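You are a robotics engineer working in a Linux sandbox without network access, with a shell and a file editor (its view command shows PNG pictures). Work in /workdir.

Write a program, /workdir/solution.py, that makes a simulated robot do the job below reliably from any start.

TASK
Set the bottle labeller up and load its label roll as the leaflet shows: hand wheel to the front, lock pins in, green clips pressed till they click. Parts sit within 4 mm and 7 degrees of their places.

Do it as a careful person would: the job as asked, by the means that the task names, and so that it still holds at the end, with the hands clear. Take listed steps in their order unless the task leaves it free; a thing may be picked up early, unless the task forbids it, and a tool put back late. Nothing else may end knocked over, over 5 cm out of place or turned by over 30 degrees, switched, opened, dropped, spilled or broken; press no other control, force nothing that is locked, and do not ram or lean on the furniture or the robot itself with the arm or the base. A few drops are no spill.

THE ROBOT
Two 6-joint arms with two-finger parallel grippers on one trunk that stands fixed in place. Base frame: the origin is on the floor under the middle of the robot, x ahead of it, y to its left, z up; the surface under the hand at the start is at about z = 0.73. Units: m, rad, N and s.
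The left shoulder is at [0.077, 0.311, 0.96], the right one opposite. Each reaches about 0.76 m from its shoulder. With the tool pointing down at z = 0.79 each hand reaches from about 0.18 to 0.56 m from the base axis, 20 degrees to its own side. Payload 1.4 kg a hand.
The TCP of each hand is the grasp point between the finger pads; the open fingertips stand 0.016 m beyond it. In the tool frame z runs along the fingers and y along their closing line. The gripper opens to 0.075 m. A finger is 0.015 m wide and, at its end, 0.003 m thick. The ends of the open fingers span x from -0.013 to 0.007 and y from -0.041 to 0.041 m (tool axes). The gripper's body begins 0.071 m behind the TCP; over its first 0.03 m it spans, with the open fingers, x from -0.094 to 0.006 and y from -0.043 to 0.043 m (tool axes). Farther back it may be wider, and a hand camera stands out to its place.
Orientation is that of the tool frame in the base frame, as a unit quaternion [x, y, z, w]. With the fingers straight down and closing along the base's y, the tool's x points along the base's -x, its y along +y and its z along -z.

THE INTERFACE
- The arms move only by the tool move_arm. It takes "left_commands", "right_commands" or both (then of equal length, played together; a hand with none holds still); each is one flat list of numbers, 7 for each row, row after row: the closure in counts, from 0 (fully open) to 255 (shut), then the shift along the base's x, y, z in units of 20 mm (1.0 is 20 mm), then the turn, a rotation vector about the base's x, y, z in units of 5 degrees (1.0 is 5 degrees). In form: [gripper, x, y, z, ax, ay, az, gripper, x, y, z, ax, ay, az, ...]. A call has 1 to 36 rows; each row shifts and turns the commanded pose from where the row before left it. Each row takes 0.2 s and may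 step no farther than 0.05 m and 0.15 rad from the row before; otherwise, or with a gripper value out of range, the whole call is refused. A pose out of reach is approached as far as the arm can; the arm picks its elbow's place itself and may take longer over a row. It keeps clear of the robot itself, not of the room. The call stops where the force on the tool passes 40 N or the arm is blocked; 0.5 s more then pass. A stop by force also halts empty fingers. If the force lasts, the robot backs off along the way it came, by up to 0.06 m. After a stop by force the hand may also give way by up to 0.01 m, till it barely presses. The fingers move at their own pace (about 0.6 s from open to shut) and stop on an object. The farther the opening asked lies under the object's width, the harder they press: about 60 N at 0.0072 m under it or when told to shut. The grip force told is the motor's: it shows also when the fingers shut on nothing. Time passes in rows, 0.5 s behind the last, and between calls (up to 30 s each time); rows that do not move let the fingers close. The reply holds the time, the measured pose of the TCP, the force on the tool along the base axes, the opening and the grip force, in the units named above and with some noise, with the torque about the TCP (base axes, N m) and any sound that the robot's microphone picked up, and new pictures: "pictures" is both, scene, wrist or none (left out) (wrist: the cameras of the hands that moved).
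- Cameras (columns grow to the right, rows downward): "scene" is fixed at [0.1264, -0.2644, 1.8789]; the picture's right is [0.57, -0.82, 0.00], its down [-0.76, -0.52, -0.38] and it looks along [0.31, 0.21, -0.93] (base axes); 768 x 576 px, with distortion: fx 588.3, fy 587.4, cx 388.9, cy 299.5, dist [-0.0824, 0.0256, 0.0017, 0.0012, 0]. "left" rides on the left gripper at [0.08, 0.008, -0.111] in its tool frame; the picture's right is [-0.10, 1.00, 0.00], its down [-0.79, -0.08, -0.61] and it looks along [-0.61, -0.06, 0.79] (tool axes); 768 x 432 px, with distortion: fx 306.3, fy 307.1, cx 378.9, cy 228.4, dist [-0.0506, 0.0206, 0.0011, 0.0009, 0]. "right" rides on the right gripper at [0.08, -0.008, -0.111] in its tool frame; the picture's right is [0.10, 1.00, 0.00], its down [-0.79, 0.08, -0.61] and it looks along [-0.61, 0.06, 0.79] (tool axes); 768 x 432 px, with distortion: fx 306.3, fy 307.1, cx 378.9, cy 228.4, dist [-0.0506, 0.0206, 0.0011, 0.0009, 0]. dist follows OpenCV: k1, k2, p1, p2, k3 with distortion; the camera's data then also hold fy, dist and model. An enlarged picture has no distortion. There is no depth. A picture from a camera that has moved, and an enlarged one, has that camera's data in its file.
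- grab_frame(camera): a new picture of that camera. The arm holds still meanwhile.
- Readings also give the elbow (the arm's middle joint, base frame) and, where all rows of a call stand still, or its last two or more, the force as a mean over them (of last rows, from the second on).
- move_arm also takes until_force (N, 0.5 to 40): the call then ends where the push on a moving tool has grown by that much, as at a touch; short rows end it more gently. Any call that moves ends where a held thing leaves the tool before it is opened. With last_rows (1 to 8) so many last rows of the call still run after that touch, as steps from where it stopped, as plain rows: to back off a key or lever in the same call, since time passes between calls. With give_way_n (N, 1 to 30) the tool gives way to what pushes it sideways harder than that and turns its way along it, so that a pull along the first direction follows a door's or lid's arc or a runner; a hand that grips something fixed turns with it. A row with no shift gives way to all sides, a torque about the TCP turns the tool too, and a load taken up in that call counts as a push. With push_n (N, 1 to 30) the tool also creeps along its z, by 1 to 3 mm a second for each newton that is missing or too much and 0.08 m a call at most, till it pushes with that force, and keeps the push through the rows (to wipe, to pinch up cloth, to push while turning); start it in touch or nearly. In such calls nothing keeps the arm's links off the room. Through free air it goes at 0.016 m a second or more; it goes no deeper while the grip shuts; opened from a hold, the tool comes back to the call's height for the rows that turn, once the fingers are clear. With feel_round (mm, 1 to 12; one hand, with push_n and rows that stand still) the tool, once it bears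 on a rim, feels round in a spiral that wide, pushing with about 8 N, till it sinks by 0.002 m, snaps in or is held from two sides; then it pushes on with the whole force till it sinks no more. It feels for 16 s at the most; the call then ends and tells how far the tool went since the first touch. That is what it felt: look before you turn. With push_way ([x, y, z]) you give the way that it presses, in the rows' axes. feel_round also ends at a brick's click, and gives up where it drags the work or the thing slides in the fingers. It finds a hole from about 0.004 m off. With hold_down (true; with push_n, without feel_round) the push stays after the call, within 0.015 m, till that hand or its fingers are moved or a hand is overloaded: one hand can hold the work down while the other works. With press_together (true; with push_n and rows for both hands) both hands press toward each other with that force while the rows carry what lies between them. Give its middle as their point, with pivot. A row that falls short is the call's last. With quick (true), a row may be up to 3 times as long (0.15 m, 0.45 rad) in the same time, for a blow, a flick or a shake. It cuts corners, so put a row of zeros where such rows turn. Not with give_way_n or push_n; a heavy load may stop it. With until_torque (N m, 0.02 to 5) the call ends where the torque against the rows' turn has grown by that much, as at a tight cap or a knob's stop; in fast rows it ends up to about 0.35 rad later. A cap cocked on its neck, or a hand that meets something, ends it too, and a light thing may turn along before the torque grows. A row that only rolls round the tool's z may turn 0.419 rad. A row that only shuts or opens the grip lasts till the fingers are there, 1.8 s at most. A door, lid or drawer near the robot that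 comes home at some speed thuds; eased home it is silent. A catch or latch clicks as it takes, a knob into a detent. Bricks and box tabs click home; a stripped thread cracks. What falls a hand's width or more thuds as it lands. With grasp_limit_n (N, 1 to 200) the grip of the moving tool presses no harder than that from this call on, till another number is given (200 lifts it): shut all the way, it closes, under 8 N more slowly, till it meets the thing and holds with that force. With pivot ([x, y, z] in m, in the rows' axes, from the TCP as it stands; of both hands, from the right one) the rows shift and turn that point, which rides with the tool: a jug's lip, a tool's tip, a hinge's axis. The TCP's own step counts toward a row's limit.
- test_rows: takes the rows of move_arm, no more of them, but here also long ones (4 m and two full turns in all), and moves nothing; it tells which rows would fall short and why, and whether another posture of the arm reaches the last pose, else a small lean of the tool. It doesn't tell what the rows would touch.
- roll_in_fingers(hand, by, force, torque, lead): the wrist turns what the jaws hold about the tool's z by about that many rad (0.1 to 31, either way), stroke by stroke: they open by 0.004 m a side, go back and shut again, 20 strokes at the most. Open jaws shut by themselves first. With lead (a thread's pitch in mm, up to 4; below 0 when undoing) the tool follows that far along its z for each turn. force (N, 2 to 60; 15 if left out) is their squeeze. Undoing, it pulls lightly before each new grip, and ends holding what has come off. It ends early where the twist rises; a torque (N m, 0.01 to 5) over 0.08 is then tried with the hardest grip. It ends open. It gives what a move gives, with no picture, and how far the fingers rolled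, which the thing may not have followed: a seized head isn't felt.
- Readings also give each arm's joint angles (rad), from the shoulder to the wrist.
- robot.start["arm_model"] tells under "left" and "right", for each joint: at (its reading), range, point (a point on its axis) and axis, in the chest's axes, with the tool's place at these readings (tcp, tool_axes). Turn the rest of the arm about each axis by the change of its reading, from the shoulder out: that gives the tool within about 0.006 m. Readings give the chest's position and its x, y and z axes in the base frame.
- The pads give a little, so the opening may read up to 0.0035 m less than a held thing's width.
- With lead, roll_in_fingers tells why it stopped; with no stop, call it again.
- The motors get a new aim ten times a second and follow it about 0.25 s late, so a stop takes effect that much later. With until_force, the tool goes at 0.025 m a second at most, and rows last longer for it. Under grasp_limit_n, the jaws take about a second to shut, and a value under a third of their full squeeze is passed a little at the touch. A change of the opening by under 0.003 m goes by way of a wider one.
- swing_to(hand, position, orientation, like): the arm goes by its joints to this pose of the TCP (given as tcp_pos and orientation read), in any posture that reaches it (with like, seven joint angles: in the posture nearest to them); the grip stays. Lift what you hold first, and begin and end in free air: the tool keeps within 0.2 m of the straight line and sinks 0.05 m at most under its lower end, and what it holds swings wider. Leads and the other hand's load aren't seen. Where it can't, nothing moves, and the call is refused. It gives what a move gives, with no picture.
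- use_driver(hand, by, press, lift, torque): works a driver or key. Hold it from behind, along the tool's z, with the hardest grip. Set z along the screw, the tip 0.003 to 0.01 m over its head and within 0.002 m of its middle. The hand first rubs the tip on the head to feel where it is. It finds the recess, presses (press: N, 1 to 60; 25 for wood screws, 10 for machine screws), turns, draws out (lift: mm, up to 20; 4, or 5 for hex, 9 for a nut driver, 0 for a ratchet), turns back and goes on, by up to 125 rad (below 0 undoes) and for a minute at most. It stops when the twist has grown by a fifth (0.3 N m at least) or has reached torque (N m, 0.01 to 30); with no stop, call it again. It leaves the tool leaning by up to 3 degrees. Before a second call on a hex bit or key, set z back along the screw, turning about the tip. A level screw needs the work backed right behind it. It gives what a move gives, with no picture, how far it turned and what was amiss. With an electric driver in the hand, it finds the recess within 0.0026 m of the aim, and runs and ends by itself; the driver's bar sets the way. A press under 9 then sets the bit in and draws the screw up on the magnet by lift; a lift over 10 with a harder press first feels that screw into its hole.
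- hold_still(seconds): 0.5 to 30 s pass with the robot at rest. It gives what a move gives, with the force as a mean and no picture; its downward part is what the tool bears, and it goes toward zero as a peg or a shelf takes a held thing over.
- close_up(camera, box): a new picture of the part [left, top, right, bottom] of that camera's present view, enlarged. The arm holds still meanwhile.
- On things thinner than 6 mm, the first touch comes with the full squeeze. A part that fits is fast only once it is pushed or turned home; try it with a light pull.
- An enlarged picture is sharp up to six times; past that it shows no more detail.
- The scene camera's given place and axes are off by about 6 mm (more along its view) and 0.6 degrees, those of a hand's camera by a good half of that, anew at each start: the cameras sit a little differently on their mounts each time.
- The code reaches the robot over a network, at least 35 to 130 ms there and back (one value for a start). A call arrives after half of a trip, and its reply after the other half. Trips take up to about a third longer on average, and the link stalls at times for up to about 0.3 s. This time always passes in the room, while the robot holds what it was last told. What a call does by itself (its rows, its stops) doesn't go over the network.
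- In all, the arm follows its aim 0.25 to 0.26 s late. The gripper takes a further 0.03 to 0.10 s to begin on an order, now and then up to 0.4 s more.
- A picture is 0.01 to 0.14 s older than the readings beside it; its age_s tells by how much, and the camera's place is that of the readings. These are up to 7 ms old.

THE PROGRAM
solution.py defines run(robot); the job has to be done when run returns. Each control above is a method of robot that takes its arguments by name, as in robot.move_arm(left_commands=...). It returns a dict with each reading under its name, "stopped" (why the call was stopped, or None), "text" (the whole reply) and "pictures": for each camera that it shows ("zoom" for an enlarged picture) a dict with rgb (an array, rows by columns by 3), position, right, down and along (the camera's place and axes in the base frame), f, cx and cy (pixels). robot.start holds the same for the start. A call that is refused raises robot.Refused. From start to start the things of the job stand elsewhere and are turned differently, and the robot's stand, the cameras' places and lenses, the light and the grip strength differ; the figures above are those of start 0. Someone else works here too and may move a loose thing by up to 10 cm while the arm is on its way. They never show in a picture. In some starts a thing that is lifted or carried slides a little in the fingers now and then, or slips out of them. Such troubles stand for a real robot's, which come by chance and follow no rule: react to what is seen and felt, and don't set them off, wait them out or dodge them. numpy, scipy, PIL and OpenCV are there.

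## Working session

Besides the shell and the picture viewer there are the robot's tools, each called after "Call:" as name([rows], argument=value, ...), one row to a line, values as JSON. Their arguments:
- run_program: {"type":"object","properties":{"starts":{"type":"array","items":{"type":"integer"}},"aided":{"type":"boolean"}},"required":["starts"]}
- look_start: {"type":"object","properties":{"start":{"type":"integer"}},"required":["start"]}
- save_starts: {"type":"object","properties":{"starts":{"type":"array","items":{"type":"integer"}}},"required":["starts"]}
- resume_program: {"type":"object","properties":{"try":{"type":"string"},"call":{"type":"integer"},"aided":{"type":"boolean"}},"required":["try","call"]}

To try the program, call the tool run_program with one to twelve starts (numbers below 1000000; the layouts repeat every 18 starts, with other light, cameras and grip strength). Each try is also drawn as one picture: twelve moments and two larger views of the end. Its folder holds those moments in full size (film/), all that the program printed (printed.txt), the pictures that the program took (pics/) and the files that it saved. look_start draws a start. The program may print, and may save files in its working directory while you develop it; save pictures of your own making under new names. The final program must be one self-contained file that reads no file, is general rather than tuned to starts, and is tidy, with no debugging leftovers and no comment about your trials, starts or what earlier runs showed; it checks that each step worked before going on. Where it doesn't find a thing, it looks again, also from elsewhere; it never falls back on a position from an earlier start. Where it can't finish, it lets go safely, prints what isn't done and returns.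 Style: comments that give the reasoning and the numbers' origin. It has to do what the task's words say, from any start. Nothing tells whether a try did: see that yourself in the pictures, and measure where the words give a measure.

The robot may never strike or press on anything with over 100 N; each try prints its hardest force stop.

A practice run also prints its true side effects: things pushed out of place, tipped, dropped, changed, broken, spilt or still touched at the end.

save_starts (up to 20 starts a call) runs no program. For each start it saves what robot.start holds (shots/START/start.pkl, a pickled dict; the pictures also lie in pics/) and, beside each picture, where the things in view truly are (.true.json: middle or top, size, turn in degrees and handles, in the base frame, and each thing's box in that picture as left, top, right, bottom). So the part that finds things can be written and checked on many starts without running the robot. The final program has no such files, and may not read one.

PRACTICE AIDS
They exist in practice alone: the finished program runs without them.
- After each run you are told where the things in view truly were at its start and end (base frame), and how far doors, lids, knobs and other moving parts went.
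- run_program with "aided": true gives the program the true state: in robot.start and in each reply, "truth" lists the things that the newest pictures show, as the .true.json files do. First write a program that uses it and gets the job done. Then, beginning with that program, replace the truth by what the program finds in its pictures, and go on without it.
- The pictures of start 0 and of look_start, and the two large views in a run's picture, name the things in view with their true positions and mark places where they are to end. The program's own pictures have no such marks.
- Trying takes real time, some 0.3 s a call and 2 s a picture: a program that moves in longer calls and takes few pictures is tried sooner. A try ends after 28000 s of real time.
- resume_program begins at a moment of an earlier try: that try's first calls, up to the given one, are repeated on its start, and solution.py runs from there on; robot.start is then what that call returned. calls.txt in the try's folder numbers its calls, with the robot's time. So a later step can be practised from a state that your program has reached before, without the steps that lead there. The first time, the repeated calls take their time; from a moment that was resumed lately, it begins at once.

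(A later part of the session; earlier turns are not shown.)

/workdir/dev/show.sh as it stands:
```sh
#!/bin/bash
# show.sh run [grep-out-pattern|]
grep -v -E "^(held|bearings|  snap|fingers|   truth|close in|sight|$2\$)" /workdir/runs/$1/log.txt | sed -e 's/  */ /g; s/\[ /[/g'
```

```bash
cd /workdir; dev/show.sh 023_start0 "  candidate|locate|" | cut -c1-150 | sed -n '/p_outer_disc/,$p' | head -120
```

```text
== checkpoint p_outer_disc call 895 t 1222.60
route left lock pin 0.04 left left lock pin
plan 0.04 30.00
plan 0.04 30.00
gap 11.50 60.30
== checkpoint t_left_lock_pin call 913 t 1246.70
line up [1.8 -1.7 36.7 -0.8 -1.3 -0. ]
line up [1.3 -0.8 30.1 -0.2 -0.8 -0. ]
engaged [-0.4 -0.5 21.6 0.2 0.4 0. ]
shoved 14 0 0 1.5 [-0.2 1. 12.1 -0.2 -0.1 -0. ]
shoved 4 0 0 1.5 [-0.2 -1.5 2.6 -0. -0.1 -0. ]
shoved 0 0 0 1.5 [0.2 1. -0.6 0. 0.1 0. ]
shoved -2 0 0 2.0 [-0.4 -1.4 -2. -0.1 0.1 -0. ]
seen [4.9 -0.2 -3.1 -0.3 -19.3 -0. ]
line up [-0.1 -0.9 35.6 -0.7 -1.8 -0. ]
line up [-1.3 1.1 29. 0.1 -0.9 -0. ]
line up [0.7 0.6 29.2 -0. -1.3 -0. ]
engaged [-1.6 1.7 19.5 0.4 0.1 0. ]
shoved 12 0 0 1.5 [-4.6 1.1 8.8 0.3 1.2 0. ]
shoved 1 0 0 1.5 [-8. 2.3 -2.3 0.7 2.1 0. ]
shoved -2 0 0 2.0 [-8.7 2.9 -4.8 0.6 2. 0. ]
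seen [-9.1 2.6 -3.6 1. 3.2 0. ]
line up [2.5 -1.1 37.3 -0.5 -1.2 -0. ]
line up [1.2 0.6 29. 0.3 -0.1 0. ]
line up [1.1 -0.2 29.1 0.1 -0.1 0. ]
engaged [-1. 1.1 20.5 0.4 1.2 0. ]
shoved 12 0 0 1.5 [-4.4 1.8 9.9 0.3 1.1 0. ]
shoved 2 0 0 1.5 [-8.4 1.9 -1.6 0.5 1.7 0. ]
shoved -2 0 0 2.0 [-8.9 3.5 -5. 0.6 2.1 0. ]
seen [-9.3 2.9 -3.4 1.2 3. 0. ]
line up [2. -1.3 36.3 -0.6 -1.4 -0. ]
line up [1.4 -0.3 30.3 -0.1 -0.8 -0. ]
engaged [-1.4 0.9 19.6 0.3 0.9 0. ]
shoved 12 0 0 1.5 [-4.8 0.8 9.9 0.4 1. 0. ]
shoved 2 0 0 1.5 [-8.1 3.5 -1.6 0.5 1.9 0. ]
shoved -2 0 0 2.0 [-9.6 1.7 -4.6 0.7 2.2 0. ]
seen [-9.4 3.1 -3.3 1.3 3.2 0. ]
line up [1.6 -1.1 35. -0.6 -1.3 -0. ]
line up [1.8 -1.2 28.7 -0.5 -0.7 -0. ]
line up [1.6 0.3 28.8 0.1 -0.7 -0. ]
engaged [-0.4 1.3 20.9 0.4 0.4 0. ]
shoved 13 0 0 1.5 [-4.7 1.5 9.2 0.4 1.1 0. ]
shoved 1 0 0 1.5 [-8.3 3.9 -3.1 0.6 1.8 0. ]
shoved -2 0 0 2.0 [-9.2 2. -4.4 0.6 1.9 0. ]
seen [-9.3 3.2 -3.2 1.3 2.7 0. ]
MISHAP left lock pin the lock pin does not go in
== checkpoint m_left_lock_pin call 1048 t 1372.40
line up [1.5 -2.1 40. -0.2 4.1 0. ]
line up [2.3 1.5 32. -0.1 0.2 -0. ]
engaged [0.6 -0.9 22.2 -1. 0.9 -0. ]
shoved 14 0 0 1.5 [-0.9 0.5 14.7 -0.1 0. -0. ]
shoved 7 0 0 1.5 [0.5 -1.1 12. -0.1 0.1 -0. ]
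shoved 4 0 0 1.5 [-1.4 0.8 11.1 -0. -0. -0. ]
shoved 3 0 0 3.0 [0.5 -1. 10.1 -0. -0. 0. ]
seen [3.2 -0.2 9.3 -0.7 -13.7 -0. ]
FINAL place for the lock pin [-0.8 -0.1 -0.1 0.4 0.5 -0. ]
route left lock pin 0.04 left left lock pin
plan 0.04 30.00
plan 0.04 30.00
gap 11.80 59.90
== checkpoint t_left_lock_pin call 1096 t 1424.40
line up [1.7 -0.6 36.5 -0.4 -1.4 -0. ]
line up [1.6 -0.6 30.4 -0.2 -1. -0. ]
engaged [-0.5 -0.2 21.4 0.3 0.2 0. ]
shoved 13 0 0 1.5 [-0.1 1.4 13.5 -0.1 -0.2 -0. ]
shoved 5 0 0 1.5 [-0.2 -0.8 4. -0.1 -0.1 -0. ]
shoved 0 0 0 1.5 [0.4 1.5 0.2 -0.1 -0.2 -0. ]
shoved -2 0 0 2.0 [-0.3 -1. -1.4 -0.1 -0.1 -0. ]
seen [0.3 0.6 0. 0.8 2. 0. ]
FINAL left lock pin [-0.2 0.3 -0.7 -0.2 0.2 0. ]
== checkpoint p_left_lock_pin call 1126 t 1454.20
route right lock pin 0.02 left right lock pin
plan 0.02 30.00
plan 0.02 30.00
gap 11.40 59.80
== checkpoint t_right_lock_pin call 1143 t 1477.70
line up [1.8 -1.7 39.7 -0.4 -1. -0. ]
line up [2. -0.1 30.3 0.2 -0.4 0. ]
line up [1.8 -1.1 30.2 -0.1 -0.6 -0. ]
engaged [0.8 -0.2 19.6 0.5 0.5 0. ]
shoved 12 0 0 1.5 [0.5 0.6 9.4 -0.1 -0.2 -0. ]
shoved 1 0 0 1.5 [-0.1 -0.8 0.4 -0.1 -0.1 -0. ]
shoved -2 0 0 2.0 [0.7 1.5 -2.5 -0. -0.1 -0. ]
seen [1.2 0.7 -1.5 0.1 -1.2 -0. ]
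FINAL right lock pin [-0.5 0.5 -0.4 0.3 -1.5 -0. ]
== checkpoint p_right_lock_pin call 1171 t 1505.10
```

```bash
cd /workdir; for s in 1 13 3; do echo "--- $s"; dev/show.sh 023_start$s "  candidate|shoved|line up|engaged|locate|plan|gap|== checkpoint t|" | cut -c1-130 | uniq | head -90; done
```

```text
--- 1
BASE [524.4 -28.3 730. ] [0. 0. -0.2]
FOUND label roll [501.4 229.4 762.9]
FOUND side plate [712.9 233.3 758.1]
FOUND side plate [697.2 237.5 758.4]
FOUND spool [342.1 109.3 752.8]
FOUND black roller [356.1 -53.7 739.1]
FOUND peel plate [585.2 -4.7 761.2]
FOUND orange roller [484. -460.1 747.3]
FOUND green clip [563. -307.2 737. ]
FOUND green clip [555.6 -281.4 741.5]
== checkpoint survey call 54 t 191.40
route rear side plate 0.22 right rear side plate
seen [-1.3 -0.2 -0.5 -0.4 5.5 -0.4]
FINAL rear side plate [0.2 -0.6 -0. 0.1 -0.6 0.1]
== checkpoint p_rear_side_plate call 107 t 272.10
route front side plate 0.22 right front side plate
FOUND green clip [630.4 -241.5 735. ]
seen [0.7 -0.3 -0.3 0.2 -0. 0.4]
FINAL front side plate [-0.3 -0.6 -0.1 0.2 -0.7 0.4]
== checkpoint p_front_side_plate call 162 t 334.70
route black roller 1.15 right black roller
MISHAP black roller the black roller is not seen in the fingers
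== checkpoint m_black_roller call 207 t 390.10
seen [-3. -2. 0.4 -0. 0.6 -0.3]
FINAL place for the black roller [2.9 -2.9 -0.4 0. 0. -0.3]
route black roller 0.22 right black roller
seen [7.1 -0.7 -0.3 -0. 3.7 -0.2]
seen [-1. -0.4 0.2 -0. 0.2 -0.1]
FINAL black roller [-1.7 -0.5 -0.9 -0. -0. -0.3]
== checkpoint p_black_roller call 334 t 524.40
route orange roller 0.54 right orange roller
seen [-0.5 -0.1 0. 0. -0.4 0.1]
FINAL orange roller [-0.2 -0.5 -0.6 -0. -0.3 0.4]
== checkpoint p_orange_roller call 419 t 622.60
route peel plate 0.00 right peel plate
seen [-0.4 0.1 1. -0. -0.4 -0.1]
FINAL peel plate [0.1 0.5 0.3 1.4 -0.1 0. ]
== checkpoint p_peel_plate call 471 t 683.60
route rear clip 1.29 right rear clip
seen [2.2 -0.8 1.5 0.1 -1.2 0.1]
FINAL rear clip [1.2 -0.5 1. 0.3 -1.6 0.4]
HEARD 'snap'
press 1.50 [1.7, 0.5, 5.0] [-0.9 -1. -0.1]
PRESSED True [580.8 -132.3 796.3]
== checkpoint p_rear_clip call 531 t 754.20
route front clip inf None front clip
MISHAP front clip the green clip lies so that no hand can take it
== checkpoint m_front_clip call 531 t 754.20
route front clip inf None front clip
MISHAP front clip the green clip lies so that no hand can take it
== checkpoint m_front_clip call 532 t 767.70
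route front clip inf None front clip
MISHAP front clip the green clip lies so that no hand can take it
== checkpoint m_front_clip call 533 t 780.60
route front clip inf None front clip
MISHAP front clip the green clip lies so that no hand can take it
== checkpoint m_front_clip call 534 t 793.60
route front clip inf None front clip
MISHAP front clip the green clip lies so that no hand can take it
== checkpoint m_front_clip call 535 t 806.80
route front clip inf None front clip
MISHAP front clip the green clip lies so that no hand can take it
== checkpoint m_front_clip call 536 t 820.70
route front clip inf None front clip
MISHAP front clip the green clip lies so that no hand can take it
== checkpoint m_front_clip call 537 t 834.20
route front clip inf None front clip
MISHAP front clip the green clip lies so that no hand can take it
== checkpoint m_front_clip call 538 t 846.90
--- 13
BASE [521.2 -121.9 730. ] [0. 0. 0.7]
FOUND peel plate [595.8 377.5 746.3]
FOUND label roll [552. 15.6 766.2]
FOUND orange roller [453.7 -555. 748.2]
FOUND green clip [601.1 -373. 744.6]
FOUND green clip [600. -374.2 743.7]
FOUND black roller [370.4 -295.3 742.3]
FOUND spool [478.9 159.8 757.4]
== checkpoint survey call 67 t 253.40
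route rear side plate 0.52 right rear side plate
seen [0.2 -0.3 -0.1 -0.2 1.3 -0.3]
FINAL rear side plate [0.4 -0.2 0. -0. -0.4 0.1]
== checkpoint p_rear_side_plate call 153 t 348.10
route front side plate 0.08 right front side plate
seen [-1.2 0.4 -0.8 0. 5.6 0.3]
FINAL front side plate [-0.1 0.5 0.3 0. -0.4 0.2]
== checkpoint p_front_side_plate call 207 t 406.90
route black roller 0.15 right black roller
MISHAP black roller the black roller is not seen in the fingers
== checkpoint m_black_roller call 240 t 449.70
seen [-1.1 8.1 1.2 0. -0.2 -0.1]
FINAL place for the black roller [-8.6 0.8 -0.1 0.3 -0. -0.2]
route black roller 0.24 right black roller
seen [-0. 0.1 -0.7 0. 0.5 -0. ]
FINAL black roller [-2.2 0.1 -0.5 0. -0.1 -0.3]
== checkpoint p_black_roller call 305 t 520.50
route orange roller 0.94 right place for the orange roller
seen [-0.7 -0.2 -1. 0. 0.4 -0.2]
FINAL place for the orange roller [0.1 1. -4. -3.2 0. -0.2]
route orange roller 0.02 right orange roller
seen [-1.2 -1. 0. 0. 0.2 0.5]
FINAL orange roller [-1.5 0. -0.8 0. -0.3 -0.2]
== checkpoint p_orange_roller call 400 t 645.60
route peel plate 0.00 right peel plate
seen [-1.6 0.3 1.6 0.1 -0.6 -0.2]
FINAL peel plate [-0.5 0.7 0.1 0. -0.1 -0.2]
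== checkpoint p_peel_plate call 442 t 696.30
route rear clip 1.40 right rear clip
HEARD 'snap'
seen [1.4 -0.4 -0.3 0.7 0.2 0.5]
FINAL rear clip [0.9 -0.2 -0.3 0.7 -1.1 0.6]
== checkpoint p_rear_clip call 494 t 754.00
route front clip 1.30 right front clip
FOUND green clip [535.8 -374.9 744. ]
MISHAP front clip the green clip is not where it was
== checkpoint m_front_clip call 502 t 761.60
route front clip 1.09 right front clip
seen [0.5 0.4 1.9 -0.2 -3. 0.1]
FINAL front clip [0.7 0.6 0.9 0.4 -1.7 -0.4]
HEARD 'snap'
press 1.50 [0.2, 0.1, 7.3] [0.7 -0.9 -0.1]
PRESSED True [466.9 -225.2 796.1]
== checkpoint p_front_clip call 566 t 834.30
route inner disc 0.67 left inner disc
seen [-3.6 -0.4 0.1 -0. 1. -0.5]
FINAL inner disc [-4.8 -0.2 -0.8 0. -1.8 0. ]
== checkpoint p_inner_disc call 628 t 906.70
route label roll 2.91 left label roll
FOUND label roll [538.8 -59.2 771.9]
MISHAP label roll the label roll is not where it was
== checkpoint m_label_roll call 633 t 916.40
route label roll inf None label roll
MISHAP label roll the label roll lies so that no hand can take it
== checkpoint m_label_roll call 634 t 920.80
route label roll inf None label roll
MISHAP label roll the label roll lies so that no hand can take it
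== checkpoint m_label_roll call 635 t 945.80
route label roll inf None label roll
MISHAP label roll the label roll lies so that no hand can take it
== checkpoint m_label_roll call 636 t 970.50
route label roll inf None label roll
MISHAP label roll the label roll lies so that no hand can take it
== checkpoint m_label_roll call 637 t 993.70
route label roll inf None label roll
MISHAP label roll the label roll lies so that no hand can take it
== checkpoint m_label_roll call 638 t 1018.10
route label roll inf None label roll
MISHAP label roll the label roll lies so that no hand can take it
== checkpoint m_label_roll call 639 t 1041.10
route label roll inf None label roll
MISHAP label roll the label roll lies so that no hand can take it
== checkpoint m_label_roll call 640 t 1063.70
--- 3
BASE [521.3 -130.2 730. ] [0. 0. -0.5]
FOUND label roll [479.2 169. 763.5]
FOUND peel plate [610.7 369. 750.1]
FOUND spool [371.2 -2.7 749.1]
FOUND black roller [544.6 249.2 757.4]
FOUND orange roller [402.5 -594.9 740.6]
FOUND green clip [542.4 -349.3 741.7]
FOUND green clip [618.1 -355.7 741.6]
== checkpoint survey call 58 t 239.20
route rear side plate 0.02 right rear side plate
seen [-1.2 0.1 -0.4 -0.5 4.6 -0.8]
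FINAL rear side plate [0.3 -0.1 -0. 0.2 -0.5 0.1]
== checkpoint p_rear_side_plate call 112 t 319.40
route front side plate 0.22 right front side plate
seen [-1.9 -0.1 -0.5 -0.3 5.2 -0.1]
FINAL front side plate [-0.5 0.3 0.5 -0. -0.8 0.1]
== checkpoint p_front_side_plate call 159 t 374.40
route black roller 2.87 left place for the black roller
MISHAP black roller the black roller is not where it was
== checkpoint m_black_roller call 165 t 414.70
FOUND black roller [316.7 -445. 743.9]
route black roller 1.28 right black roller
MISHAP black roller the black roller is not seen in the fingers
== checkpoint m_black_roller call 214 t 490.70
seen [-3.4 -6.5 1. -0. 0.1 0. ]
FINAL place for the black roller [-6.6 6.5 0. -0.3 0. 0. ]
route black roller 0.20 right black roller
seen [-0.4 -0.5 -0.9 -0. 0.1 0.1]
FINAL black roller [-1.8 -0.5 -0.8 -0. -0.2 -0.1]
== checkpoint p_black_roller call 286 t 574.40
route orange roller 0.42 right orange roller
seen [-2.5 0.1 1.4 0. 0.4 -0.5]
FINAL orange roller [-1.4 -0.4 -0.6 -0. -0.2 -0.3]
== checkpoint p_orange_roller call 353 t 651.90
route peel plate 0.00 right peel plate
seen [-0.7 1.4 1.7 2.4 -0. 0.5]
FINAL peel plate [0.5 0.3 0.3 1.6 -0.1 -0.2]
== checkpoint p_peel_plate call 400 t 710.50
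route rear clip 0.24 right rear clip
seen [-3. -1.5 5.2 0.1 2.7 0.5]
seen [1. -0.4 3.2 0. -3.1 0.7]
FINAL rear clip [1.6 -0.8 0.9 0.3 -1.4 0.2]
HEARD 'snap'
press 1.50 [-1.1, -0.7, 5.4] [-3.5 0.1 -0.1]
PRESSED True [577.3 -233.7 796.4]
== checkpoint p_rear_clip call 556 t 878.20
route front clip 1.24 right front clip
seen [4.6 1.2 1.5 0. -2.5 1.4]
seen [2.8 0.6 2.4 -0.8 -1.5 0.5]
FINAL front clip [-0.4 0.1 1.9 -0.2 -2.2 -0.7]
HEARD 'snap'
press 1.50 [0.0, -0.2, 5.3] [-0.1 -0.5 -0.1]
PRESSED True [464.8 -232.6 796.6]
== checkpoint p_front_clip call 650 t 996.00
route inner disc 0.67 left inner disc
seen [-2.9 -0.1 0.3 0. 0.9 -0. ]
FINAL inner disc [-3.7 0. -1. -0. -1.3 0. ]
== checkpoint p_inner_disc call 697 t 1059.90
route label roll 0.02 left label roll
seen [-0.4 0.1 0.8 0. -0. -0.1]
FINAL label roll [-1. -0.1 -0.6 -0. -0.9 -0.2]
== checkpoint p_label_roll call 735 t 1109.20
route spool 0.52 right spool
seen [-0.4 0.4 0.4 0. -0.6 -0.8]
FINAL spool [0.3 0.2 -1.6 -0. -0.5 -0.2]
== checkpoint p_spool call 791 t 1183.50
route outer disc 0.52 left outer disc
seen [0.2 -0.1 0.5 -0. 0.1 0.6]
FINAL outer disc [-1.3 -0. -1.1 -0. -0.2 -0.3]
== checkpoint p_outer_disc call 851 t 1257.40
route left lock pin 0.04 left left lock pin
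MISHAP left lock pin the lock pin is not seen in the fingers
== checkpoint m_left_lock_pin call 894 t 1310.20
seen [0.1 0.3 -0.2 -1.9 1.8 0. ]
FINAL place for the lock pin [-0.2 0.2 0.1 -0.3 -0.6 -0. ]
route left lock pin 0.04 left left lock pin
MISHAP left lock pin the lock pin is not seen in the fingers
== checkpoint m_left_lock_pin call 977 t 1400.20
seen [8.5 -0.8 -2.6 -1.6 9.7 0. ]
FINAL place for the lock pin [-0.3 -0.1 -0. -0.2 -0.2 0. ]
route left lock pin 0.04 left left lock pin
MISHAP left lock pin the lock pin is not seen in the fingers
== checkpoint m_left_lock_pin call 1078 t 1512.60
seen [-0.3 1.3 24.7 0.6 0.9 -0. ]
seen [-1. 0.2 24.6 0.6 1. -0. ]
seen [-2.1 0.8 24.6 0.7 2.3 -0. ]
seen [-1.3 0.7 24.6 0.4 1. -0. ]
seen [-1.8 0.3 24.6 0.4 1.3 -0. ]
Traceback (most recent call last):
 File "solution.py", line 1714, in fill
```

```bash
cd /workdir; ls runs/023_start1 | grep -v -E "^(s[0-9]|cp_)"; ls runs/023_start1/pics | head -30; du -sh runs/023_start*; df -h . | tail -1; sed -n 1,60p runs/023_start1/log.txt | cut -c1-140
```

```text
calls.txt
film
film.png
log.txt
pics
printed.txt
solution.py
000_left.json
000_left.png
000_right.json
000_right.png
000_scene.json
000_scene.png
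005_right.json
005_right.png
008_right.json
008_right.png
012_left.json
012_left.png
015_left.json
015_left.png
018_left.json
018_left.png
019_left.json
019_left.png
021_zoom.json
021_zoom.png
022_left.json
022_left.png
023_zoom.json
023_zoom.png
024_left.json
024_left.png
026_zoom.json
026_zoom.png
027_left.json
027_left.png
474M	runs/023_start0
224M	runs/023_start1
288M	runs/023_start13
499M	runs/023_start3
/dev/vda        252G  4.6G   77G   6% /
locate 0.87 879 [523.4  -6.5 734.4]
locate 0.88 735 [503.2 -64.9 692.5]
locate 0.78 792 [522.1 -14.5 722. ]
locate 0.85 731 [526.8 -50.8 749.3]
BASE [524.4 -28.3 730. ] [ 0.   0.  -0.2]
bearings 0.77 750 [-0.5 -0.8 -0.9  0.   0.1  0.1]
locate 0.56 599 [500.6 279.8 730.1]
locate 0.57 597 [500.2 279.9 730.7]
locate 0.69 667 [500.8 278.7 730.6]
  candidate orange roller 0.19 [650.3 275.1 747.6]
  candidate orange roller 0.17 [649.9 265.6 745.4]
  candidate orange roller 0.12 [603.9 310.8 751.2]
  candidate orange roller 0.10 [655.  346.6 748.2]
  candidate orange roller 0.08 [645.  276.6 758.9]
  candidate orange roller 0.07 [655.3 370.6 751.4]
  candidate orange roller 0.04 [638.6 304.  761.2]
  candidate orange roller 0.03 [653.8 295.2 746.3]
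  candidate orange roller 0.03 [627.6 301.5 753.9]
  candidate orange roller 0.02 [643.6 351.5 755.3]
  candidate orange roller -0.01 [654.1 299.5 743.9]
  candidate orange roller -0.03 [656.5 343.4 748.1]
  candidate green clip 0.76 [706.4 522.1 733.9]
  candidate green clip 0.69 [672.9 538.  741.6]
  candidate green clip 0.67 [703.5 521.9 736.9]
  candidate green clip 0.66 [673.6 527.5 732.1]
  candidate green clip 0.65 [704.  541.6 735.5]
  candidate green clip 0.63 [603.1 595.  734.6]
  candidate green clip 0.56 [577.9 601.  742. ]
  candidate green clip 0.56 [585.  603.1 737. ]
  candidate green clip 0.56 [641.9 628.  736.4]
  candidate green clip 0.54 [580.9 602.1 739.7]
  candidate green clip 0.40 [689.2 526.  738.4]
  candidate green clip 0.39 [613.3 625.4 743.7]
sight green clip 0.21 165 [1.5 0.9 4.1 1.5 0.5 2.6]
  candidate green clip 0.76 [706.4 522.1 733.9]
  candidate green clip 0.69 [672.9 538.  741.6]
  candidate green clip 0.67 [703.5 521.9 736.9]
  candidate green clip 0.66 [673.6 527.5 732.1]
  candidate green clip 0.65 [704.  541.6 735.5]
  candidate green clip 0.63 [603.1 595.  734.6]
  candidate green clip 0.56 [577.9 601.  742. ]
  candidate green clip 0.56 [585.  603.1 737. ]
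  candidate green clip 0.56 [641.9 628.  736.4]
  candidate green clip 0.54 [580.9 602.1 739.7]
  candidate green clip 0.40 [689.2 526.  738.4]
  candidate green clip 0.39 [613.3 625.4 743.7]
sight green clip 0.29 163 [1.3 2.6 4.9 0.7 1.6 6.1]
  candidate black roller 0.71 [566.3 265.7 756.9]
  candidate black roller 0.46 [668.5 480.5 742. ]
  candidate black roller 0.36 [586.1 525.1 741.6]
  candidate black roller 0.35 [574.4 635.2 740.2]
  candidate black roller 0.35 [595.2 524.5 743. ]
  candidate black roller 0.31 [403.1 515.3 736.5]
  candidate black roller 0.30 [569.1 633.3 740.9]
  candidate black roller 0.30 [533.9 263.8 749.7]
  candidate black roller 0.29 [600.1 521.2 741.5]
  candidate black roller 0.28 [668. 636. 743.]
  candidate black roller 0.00 [584.4 553.2 743.9]
  candidate black roller 0.00 [609.4 568.2 743.9]
  candidate label roll 0.76 [501.6 230.  761.1]
```

```bash
cd /workdir; ls runs/023_start1/pics/*.png | head -45 | xargs -n1 basename | tr '\n' ' '; grep -n -E "^(sight|FOUND)" runs/023_start1/log.txt | head -40 | cut -c1-100; cat dev/tile.py; cd runs/023_start1/pics; python3 ../../../dev/tile.py /tmp/a.jpg 4 0.5 1.3 $(ls 0[0-5]*_zoom.png | head -16)
```

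```text
000_left.png 000_right.png 000_scene.png 005_right.png 008_right.png 012_left.png 015_left.png 018_left.png 019_left.png 021_zoom.png 022_left.png 023_zoom.png 024_left.png 026_zoom.png 027_left.png 029_zoom.png 030_left.png 031_zoom.png 032_left.png 034_zoom.png 035_left.png 036_zoom.png 037_left.png 038_zoom.png 039_left.png 041_zoom.png 042_left.png 043_zoom.png 044_left.png 045_zoom.png 047_left.png 048_left.png 050_zoom.png 051_left.png 052_zoom.png 053_left.png 055_zoom.png 058_right.png 059_right.png 061_zoom.png 062_right.png 063_zoom.png 064_right.png 065_zoom.png 066_right.png 34:sight green clip 0.21 165 [1.5 0.9 4.1 1.5 0.5 2.6]
47:sight green clip 0.29 163 [1.3 2.6 4.9 0.7 1.6 6.1]
72:sight label roll 0.73 330 [-0.1 -0.6  1.8 -0.9 -0.4  1.6]
73:FOUND label roll [501.4 229.4 762.9]
86:sight side plate 0.00 0 [0. 0. 0. 0. 0. 0.]
87:sight side plate 0.84 141 [  0.6   2.2  -0.2  10.   10.2 179.1]
88:FOUND side plate [712.9 233.3 758.1]
101:sight side plate 0.00 0 [0. 0. 0. 0. 0. 0.]
102:sight side plate 0.00 0 [0. 0. 0. 0. 0. 0.]
103:sight side plate 0.89 47 [ 0.1  0.5 -0.1 -1.6  0.3 -1.6]
104:FOUND side plate [697.2 237.5 758.4]
117:sight peel plate 0.66 191 [ 0.1  0.  -0.  -0.4 -0.   0.1]
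118:sight peel plate 0.47 135 [-0.9  1.5 -3.3  1.3  2.4  0.6]
119:sight peel plate 0.67 225 [ 0.2  0.1 -0.   0.3 -0.  -0.4]
147:sight spool 0.74 612 [-2.8  2.7  1.7  0.8 -0.1 -0.5]
148:FOUND spool [342.1 109.3 752.8]
185:sight black roller 0.86 452 [-1.1  1.7 -1.7 -0.3 -0.1 -0.6]
186:FOUND black roller [356.1 -53.7 739.1]
199:sight peel plate 0.88 49 [-0.1 -0.6  0.  -2.2  0.7  0.3]
200:FOUND peel plate [585.2  -4.7 761.2]
215:sight orange roller 0.85 481 [-6.   1.2  1.3 -1.9  1.1 -2.3]
216:FOUND orange roller [ 484.  -460.1  747.3]
229:sight green clip 0.75 122 [-0.8 -1.1 -2.4  0.2  2.3  0.3]
230:FOUND green clip [ 563.  -307.2  737. ]
243:sight green clip 0.00 0 [0. 0. 0. 0. 0. 0.]
244:sight green clip 0.72 140 [-2.3  5.7 -1.7  1.9  0.5 -0.7]
245:FOUND green clip [ 555.6 -281.4  741.5]
251:sight side plate 0.91 924 [-0.2 -0.1  1.   0.4 -0.2  0.5]
253:sight side plate 0.86 756 [-0.1  0.1  0.9  0.4 -0.7  0.5]
254:sight orange roller 0.77 69 [   0.2   -1.6    2.4   15.1   14.4 -176.8]
255:sight green clip 0.00 0 [0. 0. 0. 0. 0. 0.]
256:sight green clip 0.93 164 [-0.3  0.6  2.7  3.1  0.5  5. ]
260:sight side plate 0.91 972 [ 0.8 -0.6 -0.9  0.3 -0.2  0.3]
297:sight side plate 0.86 952 [ 0.2 -0.6 -0.   0.1 -0.6  0.1]
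305:sight side plate 0.86 935 [ 0.6 -0.7 -0.8  0.3  0.4  0.2]
307:sight green clip 0.02 46 [-1.3 -0.  -1.   0.1 -0.  -0.1]
320:sight green clip 0.00 0 [0. 0. 0. 0. 0. 0.]
321:sight green clip 0.87 260 [-2.1 -1.   1.6  0.9  1.9  1.7]
322:FOUND green clip [ 630.4 -241.5  735. ]
326:sight side plate 0.87 924 [ 0.   0.   0.1 -0.2 -0.2 -0. ]
import sys, cv2, numpy as np
def tile(files,out,cols=2,scale=1.0,gain=1.0):
    ims=[cv2.imread(f) if isinstance(f,str) else f for f in files]
    ims=[cv2.resize(i,None,fx=scale,fy=scale,interpolation=cv2.INTER_AREA) if scale!=1 else i for i in ims]
    h=max(i.shape[0] for i in ims);w=max(i.shape[1] for i in ims)
    rows=(len(ims)+cols-1)//cols
    M=np.zeros((rows*h,cols*w,3),np.uint8)
    for k,i in enumerate(ims):
        if gain!=1: i=(255*(i/255.)**(1/gain)).astype(np.uint8)
        M[k//cols*h:k//cols*h+i.shape[0],k%cols*w:k%cols*w+i.shape[1]]=i
        if isinstance(files[k],str): cv2.putText(M,files[k].split('/')[-1][:-4],(k%cols*w+4,k//cols*h+16),0,.5,(0,255,255),1)
    cv2.imwrite(out,M)
if __name__=='__main__':
    tile(sys.argv[5:],sys.argv[1],int(sys.argv[2]),float(sys.argv[3]),float(sys.argv[4]))
```

View /tmp/a.jpg

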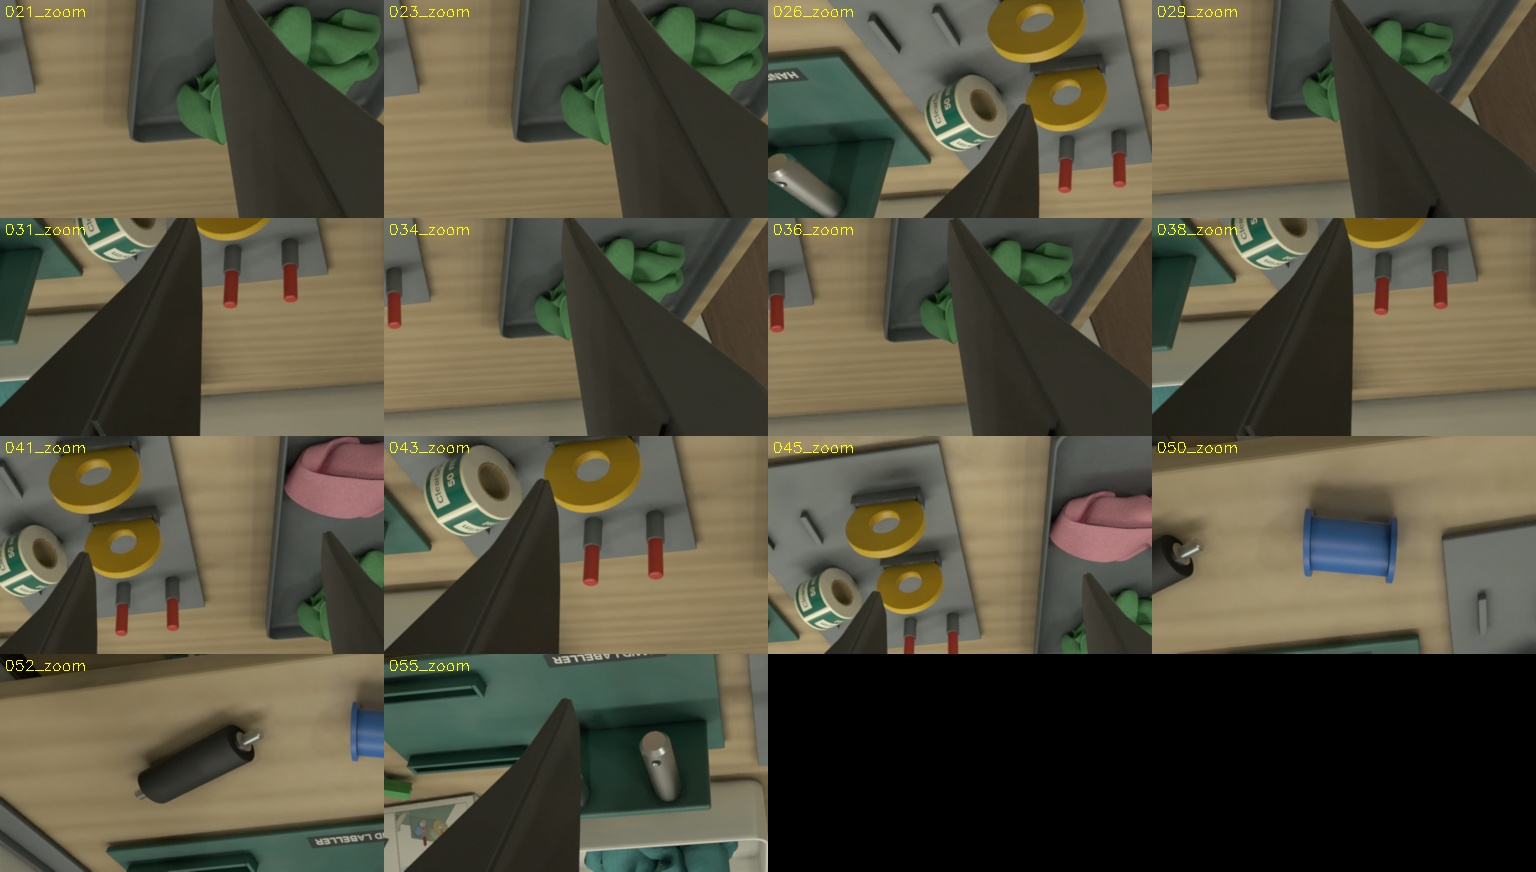

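```bash
cd /workdir; for s in 1 13 3; do grep -B9 "MISHAP black roller the black roller is not seen" runs/023_start$s/log.txt | cut -c1-110; echo; done;  grep -B12 -m2 "MISHAP left lock pin" runs/023_start3/log.txt | cut -c1-110;  grep -A32 -m1 "t_left_lock_pin" runs/023_start0/log.txt | cut -c1-110
```

```text
   truth-est [-6.   3.1  1.1] elbow 1.26
line up [ 1.9  1.2 21.9  0.  -1.  -0. ]
engaged [-0.3  0.6 15.2  0.  -0.3  0. ]
shoved 7 0 0 1.5 [-0.8 -1.6  4.4 -0.   0.3 -0.2]
shoved 0 0 0 1.5 [-0.6  1.2 -0.2  0.   0.   0.1]
shoved -2 0 0 2.0 [ 0.8 -1.3 -0.7 -0.  -0.  -0.2]
held 0.53 589 [ 0.   0.  -0.1  0.  -0.1 -0. ]
held 0.49 550 [ 8.8 -0.1 -0.6 -0.   3.  -0.1]
  snap 25
MISHAP black roller the black roller is not seen in the fingers

   truth-est [-3.6 -3.4  1.2] elbow 1.66
line up [ 2.4  0.2 22.8 -0.  -1.  -0.1]
engaged [-0.2  0.  15.6 -0.  -0.1 -0. ]
shoved 8 0 0 1.5 [-2.6 -2.2  3.7  0.   0.4 -0.4]
shoved 0 0 0 1.5 [-2.2 -0.  -2.1  0.   0.2 -0.1]
shoved -2 0 0 2.0 [-1.8 -2.  -2.2  0.   0.2 -0.3]
held 0.56 559 [ 0.3  0.1 -0.2  0.  -0.3  0. ]
held 0.34 386 [17.2  0.  10.2 -0.5 20.4 -1.1]
  snap 26
MISHAP black roller the black roller is not seen in the fingers

   truth-est [-2.6  5.3  0.5] elbow 1.62
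line up [ 3.   0.9 23.5  0.  -1.5 -0. ]
engaged [ 0.1  0.  15.6  0.  -0.4  0. ]
shoved 8 0 0 1.5 [-2.6 -0.4  5.1 -0.   0.3  0. ]
shoved 0 0 0 1.5 [-1.2 -0.7 -1.2  0.   0.1 -0. ]
shoved -2 0 0 2.0 [-1.9  0.7 -1.5 -0.   0.1  0.1]
held 0.55 582 [ 0.1  0.  -0.2  0.  -0.2 -0. ]
held 0.50 542 [ 8.1  0.  -0.4  0.   3.   0.2]
  snap 24
MISHAP black roller the black roller is not seen in the fingers

held 0.91 171 [ 0.   0.1  0.2  0.1 -0.   0. ]
bearings 0.90 804 [ 0.1  0.2  0.   0.1  0.  -0. ]
  snap 121
   truth-est [-3.4  4.3  0.3] elbow 1.23
line up [ 1.1 -0.7 29.2  0.1  0.6 -0. ]
engaged [-0.4  0.  18.8  0.7  1.4 -0. ]
shoved 11 0 0 1.5 [-0.7 -0.6  9.  -0.2  0.   0. ]
shoved 1 0 0 1.5 [-0.1  0.3  0.  -0.1  0.1  0. ]
shoved -2 0 0 2.0 [-0.9 -0.5 -2.6 -0.1  0.1  0. ]
held 0.57 173 [-0.5  0.3  0.1 -0.6  1.9  0.1]
held 0.50 147 [  3.3  -0.   -1.9  -1.5 -18.8  -0.2]
  snap 122
MISHAP left lock pin the lock pin is not seen in the fingers
--
held 0.91 169 [ 0. -0. -0. -0.  0. -0.]
bearings 0.91 834 [-0.3 -0.3 -0.1  0.  -0.  -0.1]
  snap 134
   truth-est [-3.3  4.4  1. ] elbow 1.21
line up [ 1.  -0.7 30.5 -0.6  0.1  0. ]
engaged [-0.5  0.2 18.3  0.2  1.1 -0. ]
shoved 10 0 0 1.5 [-1.2 -1.   3.2 -0.1  0.3  0. ]
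shoved 0 0 0 1.5 [ 0.2  1.  -2.7 -0.2  0.2  0. ]
shoved -2 0 0 2.0 [-1.4 -1.1 -2.7 -0.2  0.2  0. ]
held 0.55 164 [-0.4  0.2  0.2 -0.9  1.8  0.2]
held 0.48 141 [  3.4  -0.1  -1.9  -1.4 -17.1  -0.1]
  snap 135
MISHAP left lock pin the lock pin is not seen in the fingers
== checkpoint t_left_lock_pin call 913 t 1246.70
held 0.95 175 [-0.6  0.   0.5  0.2  2.6 -0. ]
bearings 0.87 801 [-0.9 -0.8 -0.2 -0.1 -0.1 -0.2]
  snap 119
   truth-est [-9.1  0.9  0.7] elbow 1.98
held 0.94 174 [ 0.7 -0.  -0.5 -0.1 -1.1  0. ]
bearings 0.89 792 [ 0.1  0.  -0.4 -0.1  0.   0.1]
  snap 120
   truth-est [-10.5   1.3   0.8] elbow 2.05
line up [ 1.8 -1.7 36.7 -0.8 -1.3 -0. ]
held 0.91 175 [ 0.1  0.   0.1  0.1 -0.2  0. ]
bearings 0.90 822 [-0.1 -0.2 -0.   0.   0.   0. ]
  snap 121
   truth-est [-10.    1.4   0.4] elbow 2.06
line up [ 1.3 -0.8 30.1 -0.2 -0.8 -0. ]
engaged [-0.4 -0.5 21.6  0.2  0.4  0. ]
shoved 14 0 0 1.5 [-0.2  1.  12.1 -0.2 -0.1 -0. ]
shoved 4 0 0 1.5 [-0.2 -1.5  2.6 -0.  -0.1 -0. ]
shoved 0 0 0 1.5 [ 0.2  1.  -0.6  0.   0.1  0. ]
shoved -2 0 0 2.0 [-0.4 -1.4 -2.  -0.1  0.1 -0. ]
held 0.62 169 [-0.7  0.3  0.1  0.9  2.3  0. ]
held 0.54 147 [  4.    0.   -2.2  -0.3 -19.1  -0.2]
bearings 0.88 824 [ 0.   0.3  0.1 -0.1 -0.1 -0.1]
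  snap 122
   truth-est [-14.6   0.8   2.6] elbow 2.12
seen [  4.9  -0.2  -3.1  -0.3 -19.3  -0. ]
held 0.72 161 [ 0.2 -0.3  0.  -1.1 -1.2 -0. ]
bearings 0.83 984 [ 0.6  0.1  1.4  0.2 -0.3 -0. ]
  snap 123
   truth-est [-13.6   1.4   4.9] elbow 1.60
line up [-0.1 -0.9 35.6 -0.7 -1.8 -0. ]
held 0.71 161 [-0.1 -0.  -0.   0.  -0.   0. ]
bearings 0.83 962 [-0.   0.   0.   0.   0.  -0.1]
```

```bash
cd /workdir/runs; python3 ../dev/tile.py /tmp/a.jpg 2 1 1.0 023_start1/s024.jpg 023_start1/s025.jpg 023_start3/s122.jpg 023_start0/s123.jpg
```

```text
(no output)
```

View /tmp/a.jpg

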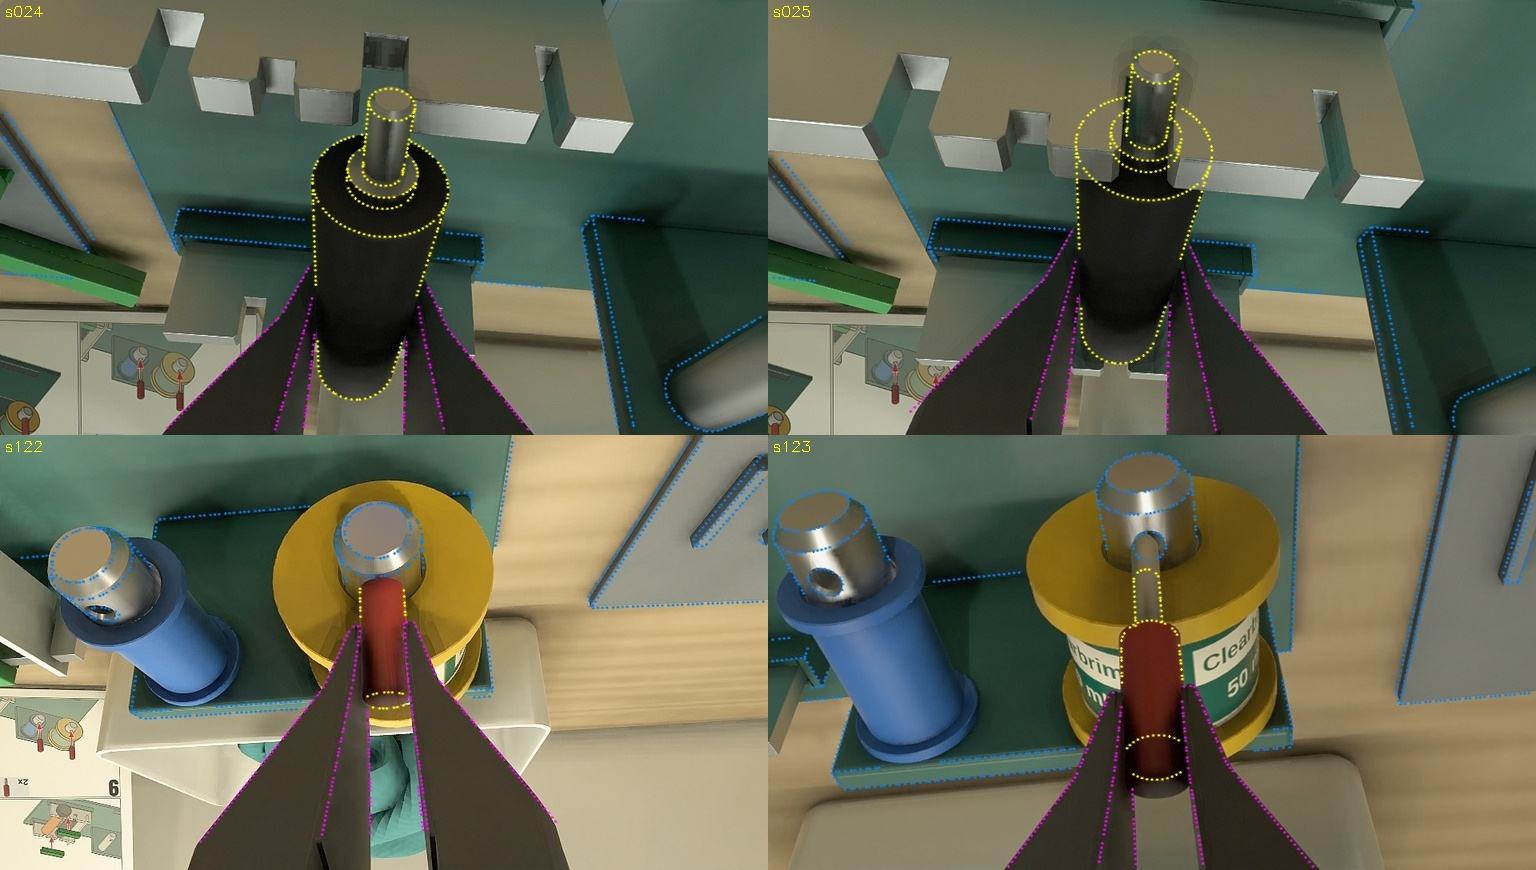

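```bash
cd /workdir; dev/show.sh 023_start0 "  candidate|locate|" | cut -c1-100 | sed -n '/t_black_roller/,/p_black_roller/p;/t_rear_clip/,/p_rear_clip/p' ; dev/show.sh 023_start3 "  candidate|locate|" | cut -c1-100 | sed -n '/t_rear_clip/,/p_front_clip/p'
```

```text
== checkpoint t_black_roller call 221 t 445.20
line up [-0.3 0.3 36. 0. -1.2 -0.1]
line up [2.7 1.4 23.1 0. -1.4 0.1]
line up [1.9 1.9 22.6 0. -1.2 -0.2]
line up [1.9 1.5 22.3 0. -1.3 -0. ]
engaged [-0.1 -0.4 14.3 0. -0.5 -0.1]
shoved 6 0 0 1.5 [-0.9 -2.4 2.1 0. 0.1 -0.3]
shoved 0 0 0 1.5 [-0.2 -2.1 -2.7 0. 0. -0.3]
shoved -2 0 0 2.0 [0.6 -2.1 -2.6 0. -0.1 -0.4]
seen [7.6 -0.2 -0.6 -0. 3.2 0.2]
line up [-6.1 -3.6 26.5 0. -3.9 -0.7]
line up [0.1 1. 24.3 0. -3.7 -0.1]
line up [0.4 1.1 23.2 0. -3.8 -0. ]
engaged [-1.3 0.5 17.9 0. -3.3 0.1]
shoved 10 0 0 1.5 [3. -1. 16.3 0. -1.1 -0.3]
shoved 8 0 0 3.0 [2. -0.3 15.5 0. -1. -0.2]
shoved 14 -10 0 0.5 [-5.4 1.3 18.3 0. -1.4 -0.1]
shoved 14 -10 0 0.5 [-6.5 1.4 16.8 0. -1.1 0. ]
shoved 14 -10 0 0.5 [-7.1 1.1 16.7 0. -1. 0. ]
shoved 9 0 0 1.5 [1.9 -1.2 15.7 0. -0.7 -0.4]
shoved 8 0 0 3.0 [1.2 -0.6 15.3 0. -0.6 -0.4]
shoved 13 10 0 0.5 [4.2 -1.5 15. -0. 0.5 -0.3]
shoved 13 10 0 0.5 [8.9 -2.4 16. 0. -0.2 -0.8]
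shoved 8 0 0 1.5 [-0.9 1.2 4.8 -0. 0.1 0.2]
shoved 0 0 0 1.5 [-0. -1.2 -0.2 0. -0.1 -0.1]
shoved -2 0 0 2.0 [-2.1 0.7 -1.8 -0. 0.1 0.1]
seen [-0.3 -0.2 -0.4 -0. 0.4 -0.1]
FINAL black roller [-1.3 -0.7 -0.8 -0. -0.3 -0.1]
== checkpoint p_black_roller call 336 t 566.70
== checkpoint t_rear_clip call 560 t 836.10
line up [2.6 -1.4 18.4 0.3 1.6 -0. ]
line up [3.6 1.8 11.1 0.6 4. 0.4]
line up [4.6 0.4 11.7 0.6 3.4 -0.1]
line up [4.4 0.5 12. 0.8 3.3 -0.3]
engaged [2.7 -0.7 4.2 0.1 3.9 -0. ]
shoved 2 -5 6 0.5 [-0.3 2.1 4.7 0.3 4.6 -0.3]
shoved 2 -5 6 0.5 [-0.5 -0.4 3.9 0.3 5. -0.4]
shoved 2 -5 6 0.5 [-3.3 2.6 3.4 0.3 5.3 0. ]
shoved 0 0 0 1.5 [0.1 0.6 3.2 0.7 0.1 -0.1]
shoved 0 0 0 3.0 [-0.9 0.6 0.5 0.3 0.1 -0. ]
shoved -2 0 0 4.0 [-0.5 0.2 -0.1 0.3 0.2 -0.1]
shoved -2 0 0 7.0 [-1.6 1.1 -1. 0.3 0.4 0.2]
seen [0.6 -0.4 1.7 0.7 0.1 0.4]
FINAL rear clip [1.1 -0.6 1.2 0.2 -1.4 -0.2]
HEARD 'snap'
press 1.50 [0.1, 0.0, 3.9] [-5.3 0.5 -0.4]
PRESSED True [533.1 -29.6 796.4]
== checkpoint p_rear_clip call 655 t 929.70
== checkpoint t_rear_clip call 426 t 742.20
line up [0.9 -1.9 11.4 -0.4 7.4 -0.5]
line up [5.3 -0.9 13.1 -0.3 6.4 -0.2]
line up [4.5 2.9 11.6 0.4 6.5 0.3]
line up [4.6 1.2 11.7 -0.1 6.3 0.1]
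engaged [1.6 0.5 3.1 -0.6 7.3 -0. ]
shoved 1 -5 6 0.5 [0. -1.6 4.4 -0.1 4.8 -0.1]
shoved 1 -5 6 0.5 [-1.7 1.8 3. -0. 5.1 0.3]
shoved 1 -5 6 0.5 [-1.7 -1.4 2.8 -0.1 5.2 -0.1]
shoved 0 0 0 1.5 [-0.3 1.5 3.9 -0. -0.4 0.6]
shoved 0 0 0 3.0 [-1. -1.7 2. -0.1 -0.1 0.2]
shoved -1 0 0 4.0 [-1.2 1.3 2. -0.1 -0.1 0.6]
shoved -1 0 0 7.0 [-1.4 -1.9 1.4 -0.1 0. 0.2]
seen [-3. -1.5 5.2 0.1 2.7 0.5]
line up [3.9 0.8 23.6 -0.2 7.2 0.4]
line up [5.1 -0.5 12.1 -0.6 6.9 -0.4]
line up [5.2 0.4 12.4 -0.5 6.9 -0.3]
line up [4.8 0.6 10.4 -0.6 7.1 -0.3]
engaged [3.1 0.6 4.3 -0.8 7.8 -0.2]
shoved 2 -5 6 0.5 [0.4 -0.9 6. 0.1 4.9 -0.2]
shoved 2 -5 6 0.5 [-1.7 2.1 4.3 -0.1 5.3 0.2]
shoved 2 -5 6 0.5 [-3.4 -1.4 2.8 -0.1 5.6 -0.2]
shoved 0 0 0 1.5 [1.4 1.9 3.4 -0.1 -0.3 0.3]
shoved 0 0 0 3.0 [0.8 -1.1 2. -0.1 -0. -0. ]
shoved -1 0 0 4.0 [0.3 1.6 1.6 -0.1 -0.1 0.3]
shoved -1 0 0 7.0 [0.1 -1.6 0.8 -0.3 0.1 0.1]
seen [1. -0.4 3.2 0. -3.1 0.7]
FINAL rear clip [1.6 -0.8 0.9 0.3 -1.4 0.2]
HEARD 'snap'
press 1.50 [-1.1, -0.7, 5.4] [-3.5 0.1 -0.1]
PRESSED True [577.3 -233.7 796.4]
== checkpoint p_rear_clip call 556 t 878.20
route front clip 1.24 right front clip
plan 1.24 40.00
plan 0.90 40.00
gap 62.90 49.90
== checkpoint t_front_clip call 574 t 902.70
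line up [-0.8 4. 18.7 0.4 -6.9 0.8]
line up [-0.4 0. 10.9 -0.1 -6.4 0.2]
engaged [0.7 -0.6 3.5 -0.4 -6.1 0.5]
shoved 1 5 -6 0.5 [2.9 -0.8 3.7 -0.4 -5.9 0.4]
shoved 1 5 -6 0.5 [3.5 0.1 3.6 -0.4 -6. 0.6]
shoved 0 0 0 1.5 [3. -0.8 3.8 -0.8 -1.1 0.7]
shoved 0 0 0 3.0 [2. -1.1 2.9 -0.9 -0.9 0.7]
shoved 1 -5 0 0.5 [-1.8 0.5 4. -0.4 -1. 0.8]
shoved 1 -5 0 0.5 [-2.5 -1.3 3. -0.7 -0.8 0.7]
shoved 1 -5 0 0.5 [-3. 1.2 2.6 -0.5 -0.9 1. ]
shoved 0 0 0 1.5 [0.6 -0.9 2.7 -0.4 -0.9 0.6]
shoved 0 0 0 3.0 [0.2 -0.1 2.5 -0.5 -0.8 0.8]
shoved 1 5 0 0.5 [2.3 -0.9 3. -0.4 -0.1 0.6]
shoved 1 5 0 0.5 [3.8 0.7 2.9 -0.4 -0.1 0.7]
shoved 0 0 0 1.5 [3.2 -0.4 2.6 -0.4 -0.5 0.7]
shoved 0 0 0 3.0 [2.4 1.3 2.2 -0.4 -0.5 1. ]
shoved -1 0 0 4.0 [2.9 -0.9 1.9 -0.4 -0.6 0.7]
shoved -1 0 0 7.0 [1.8 1.5 1.3 -0.3 -0.6 1.1]
seen [4.6 1.2 1.5 0. -2.5 1.4]
line up [-3.8 -1. 18.8 0.1 -6.1 -0. ]
line up [-0.4 0. 12.1 0.3 -6.1 0.1]
engaged [2.4 -0.9 3.2 -0.1 -6.3 0.2]
shoved 1 5 -6 0.5 [3.2 -0.1 3.5 -0.4 -6. 0.6]
shoved 0 0 0 1.5 [3.7 -0.8 2.5 -0.9 -1.4 0.7]
shoved 0 0 0 3.0 [2.8 -1.2 1.8 -1. -1.2 0.7]
shoved -1 0 0 4.0 [2.3 -1.1 1.3 -0.9 -1.1 0.8]
shoved -2 0 0 7.0 [1.7 -1.2 0.4 -0.8 -0.9 0.8]
seen [2.8 0.6 2.4 -0.8 -1.5 0.5]
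FINAL front clip [-0.4 0.1 1.9 -0.2 -2.2 -0.7]
HEARD 'snap'
press 1.50 [0.0, -0.2, 5.3] [-0.1 -0.5 -0.1]
PRESSED True [464.8 -232.6 796.6]
== checkpoint p_front_clip call 650 t 996.00
```

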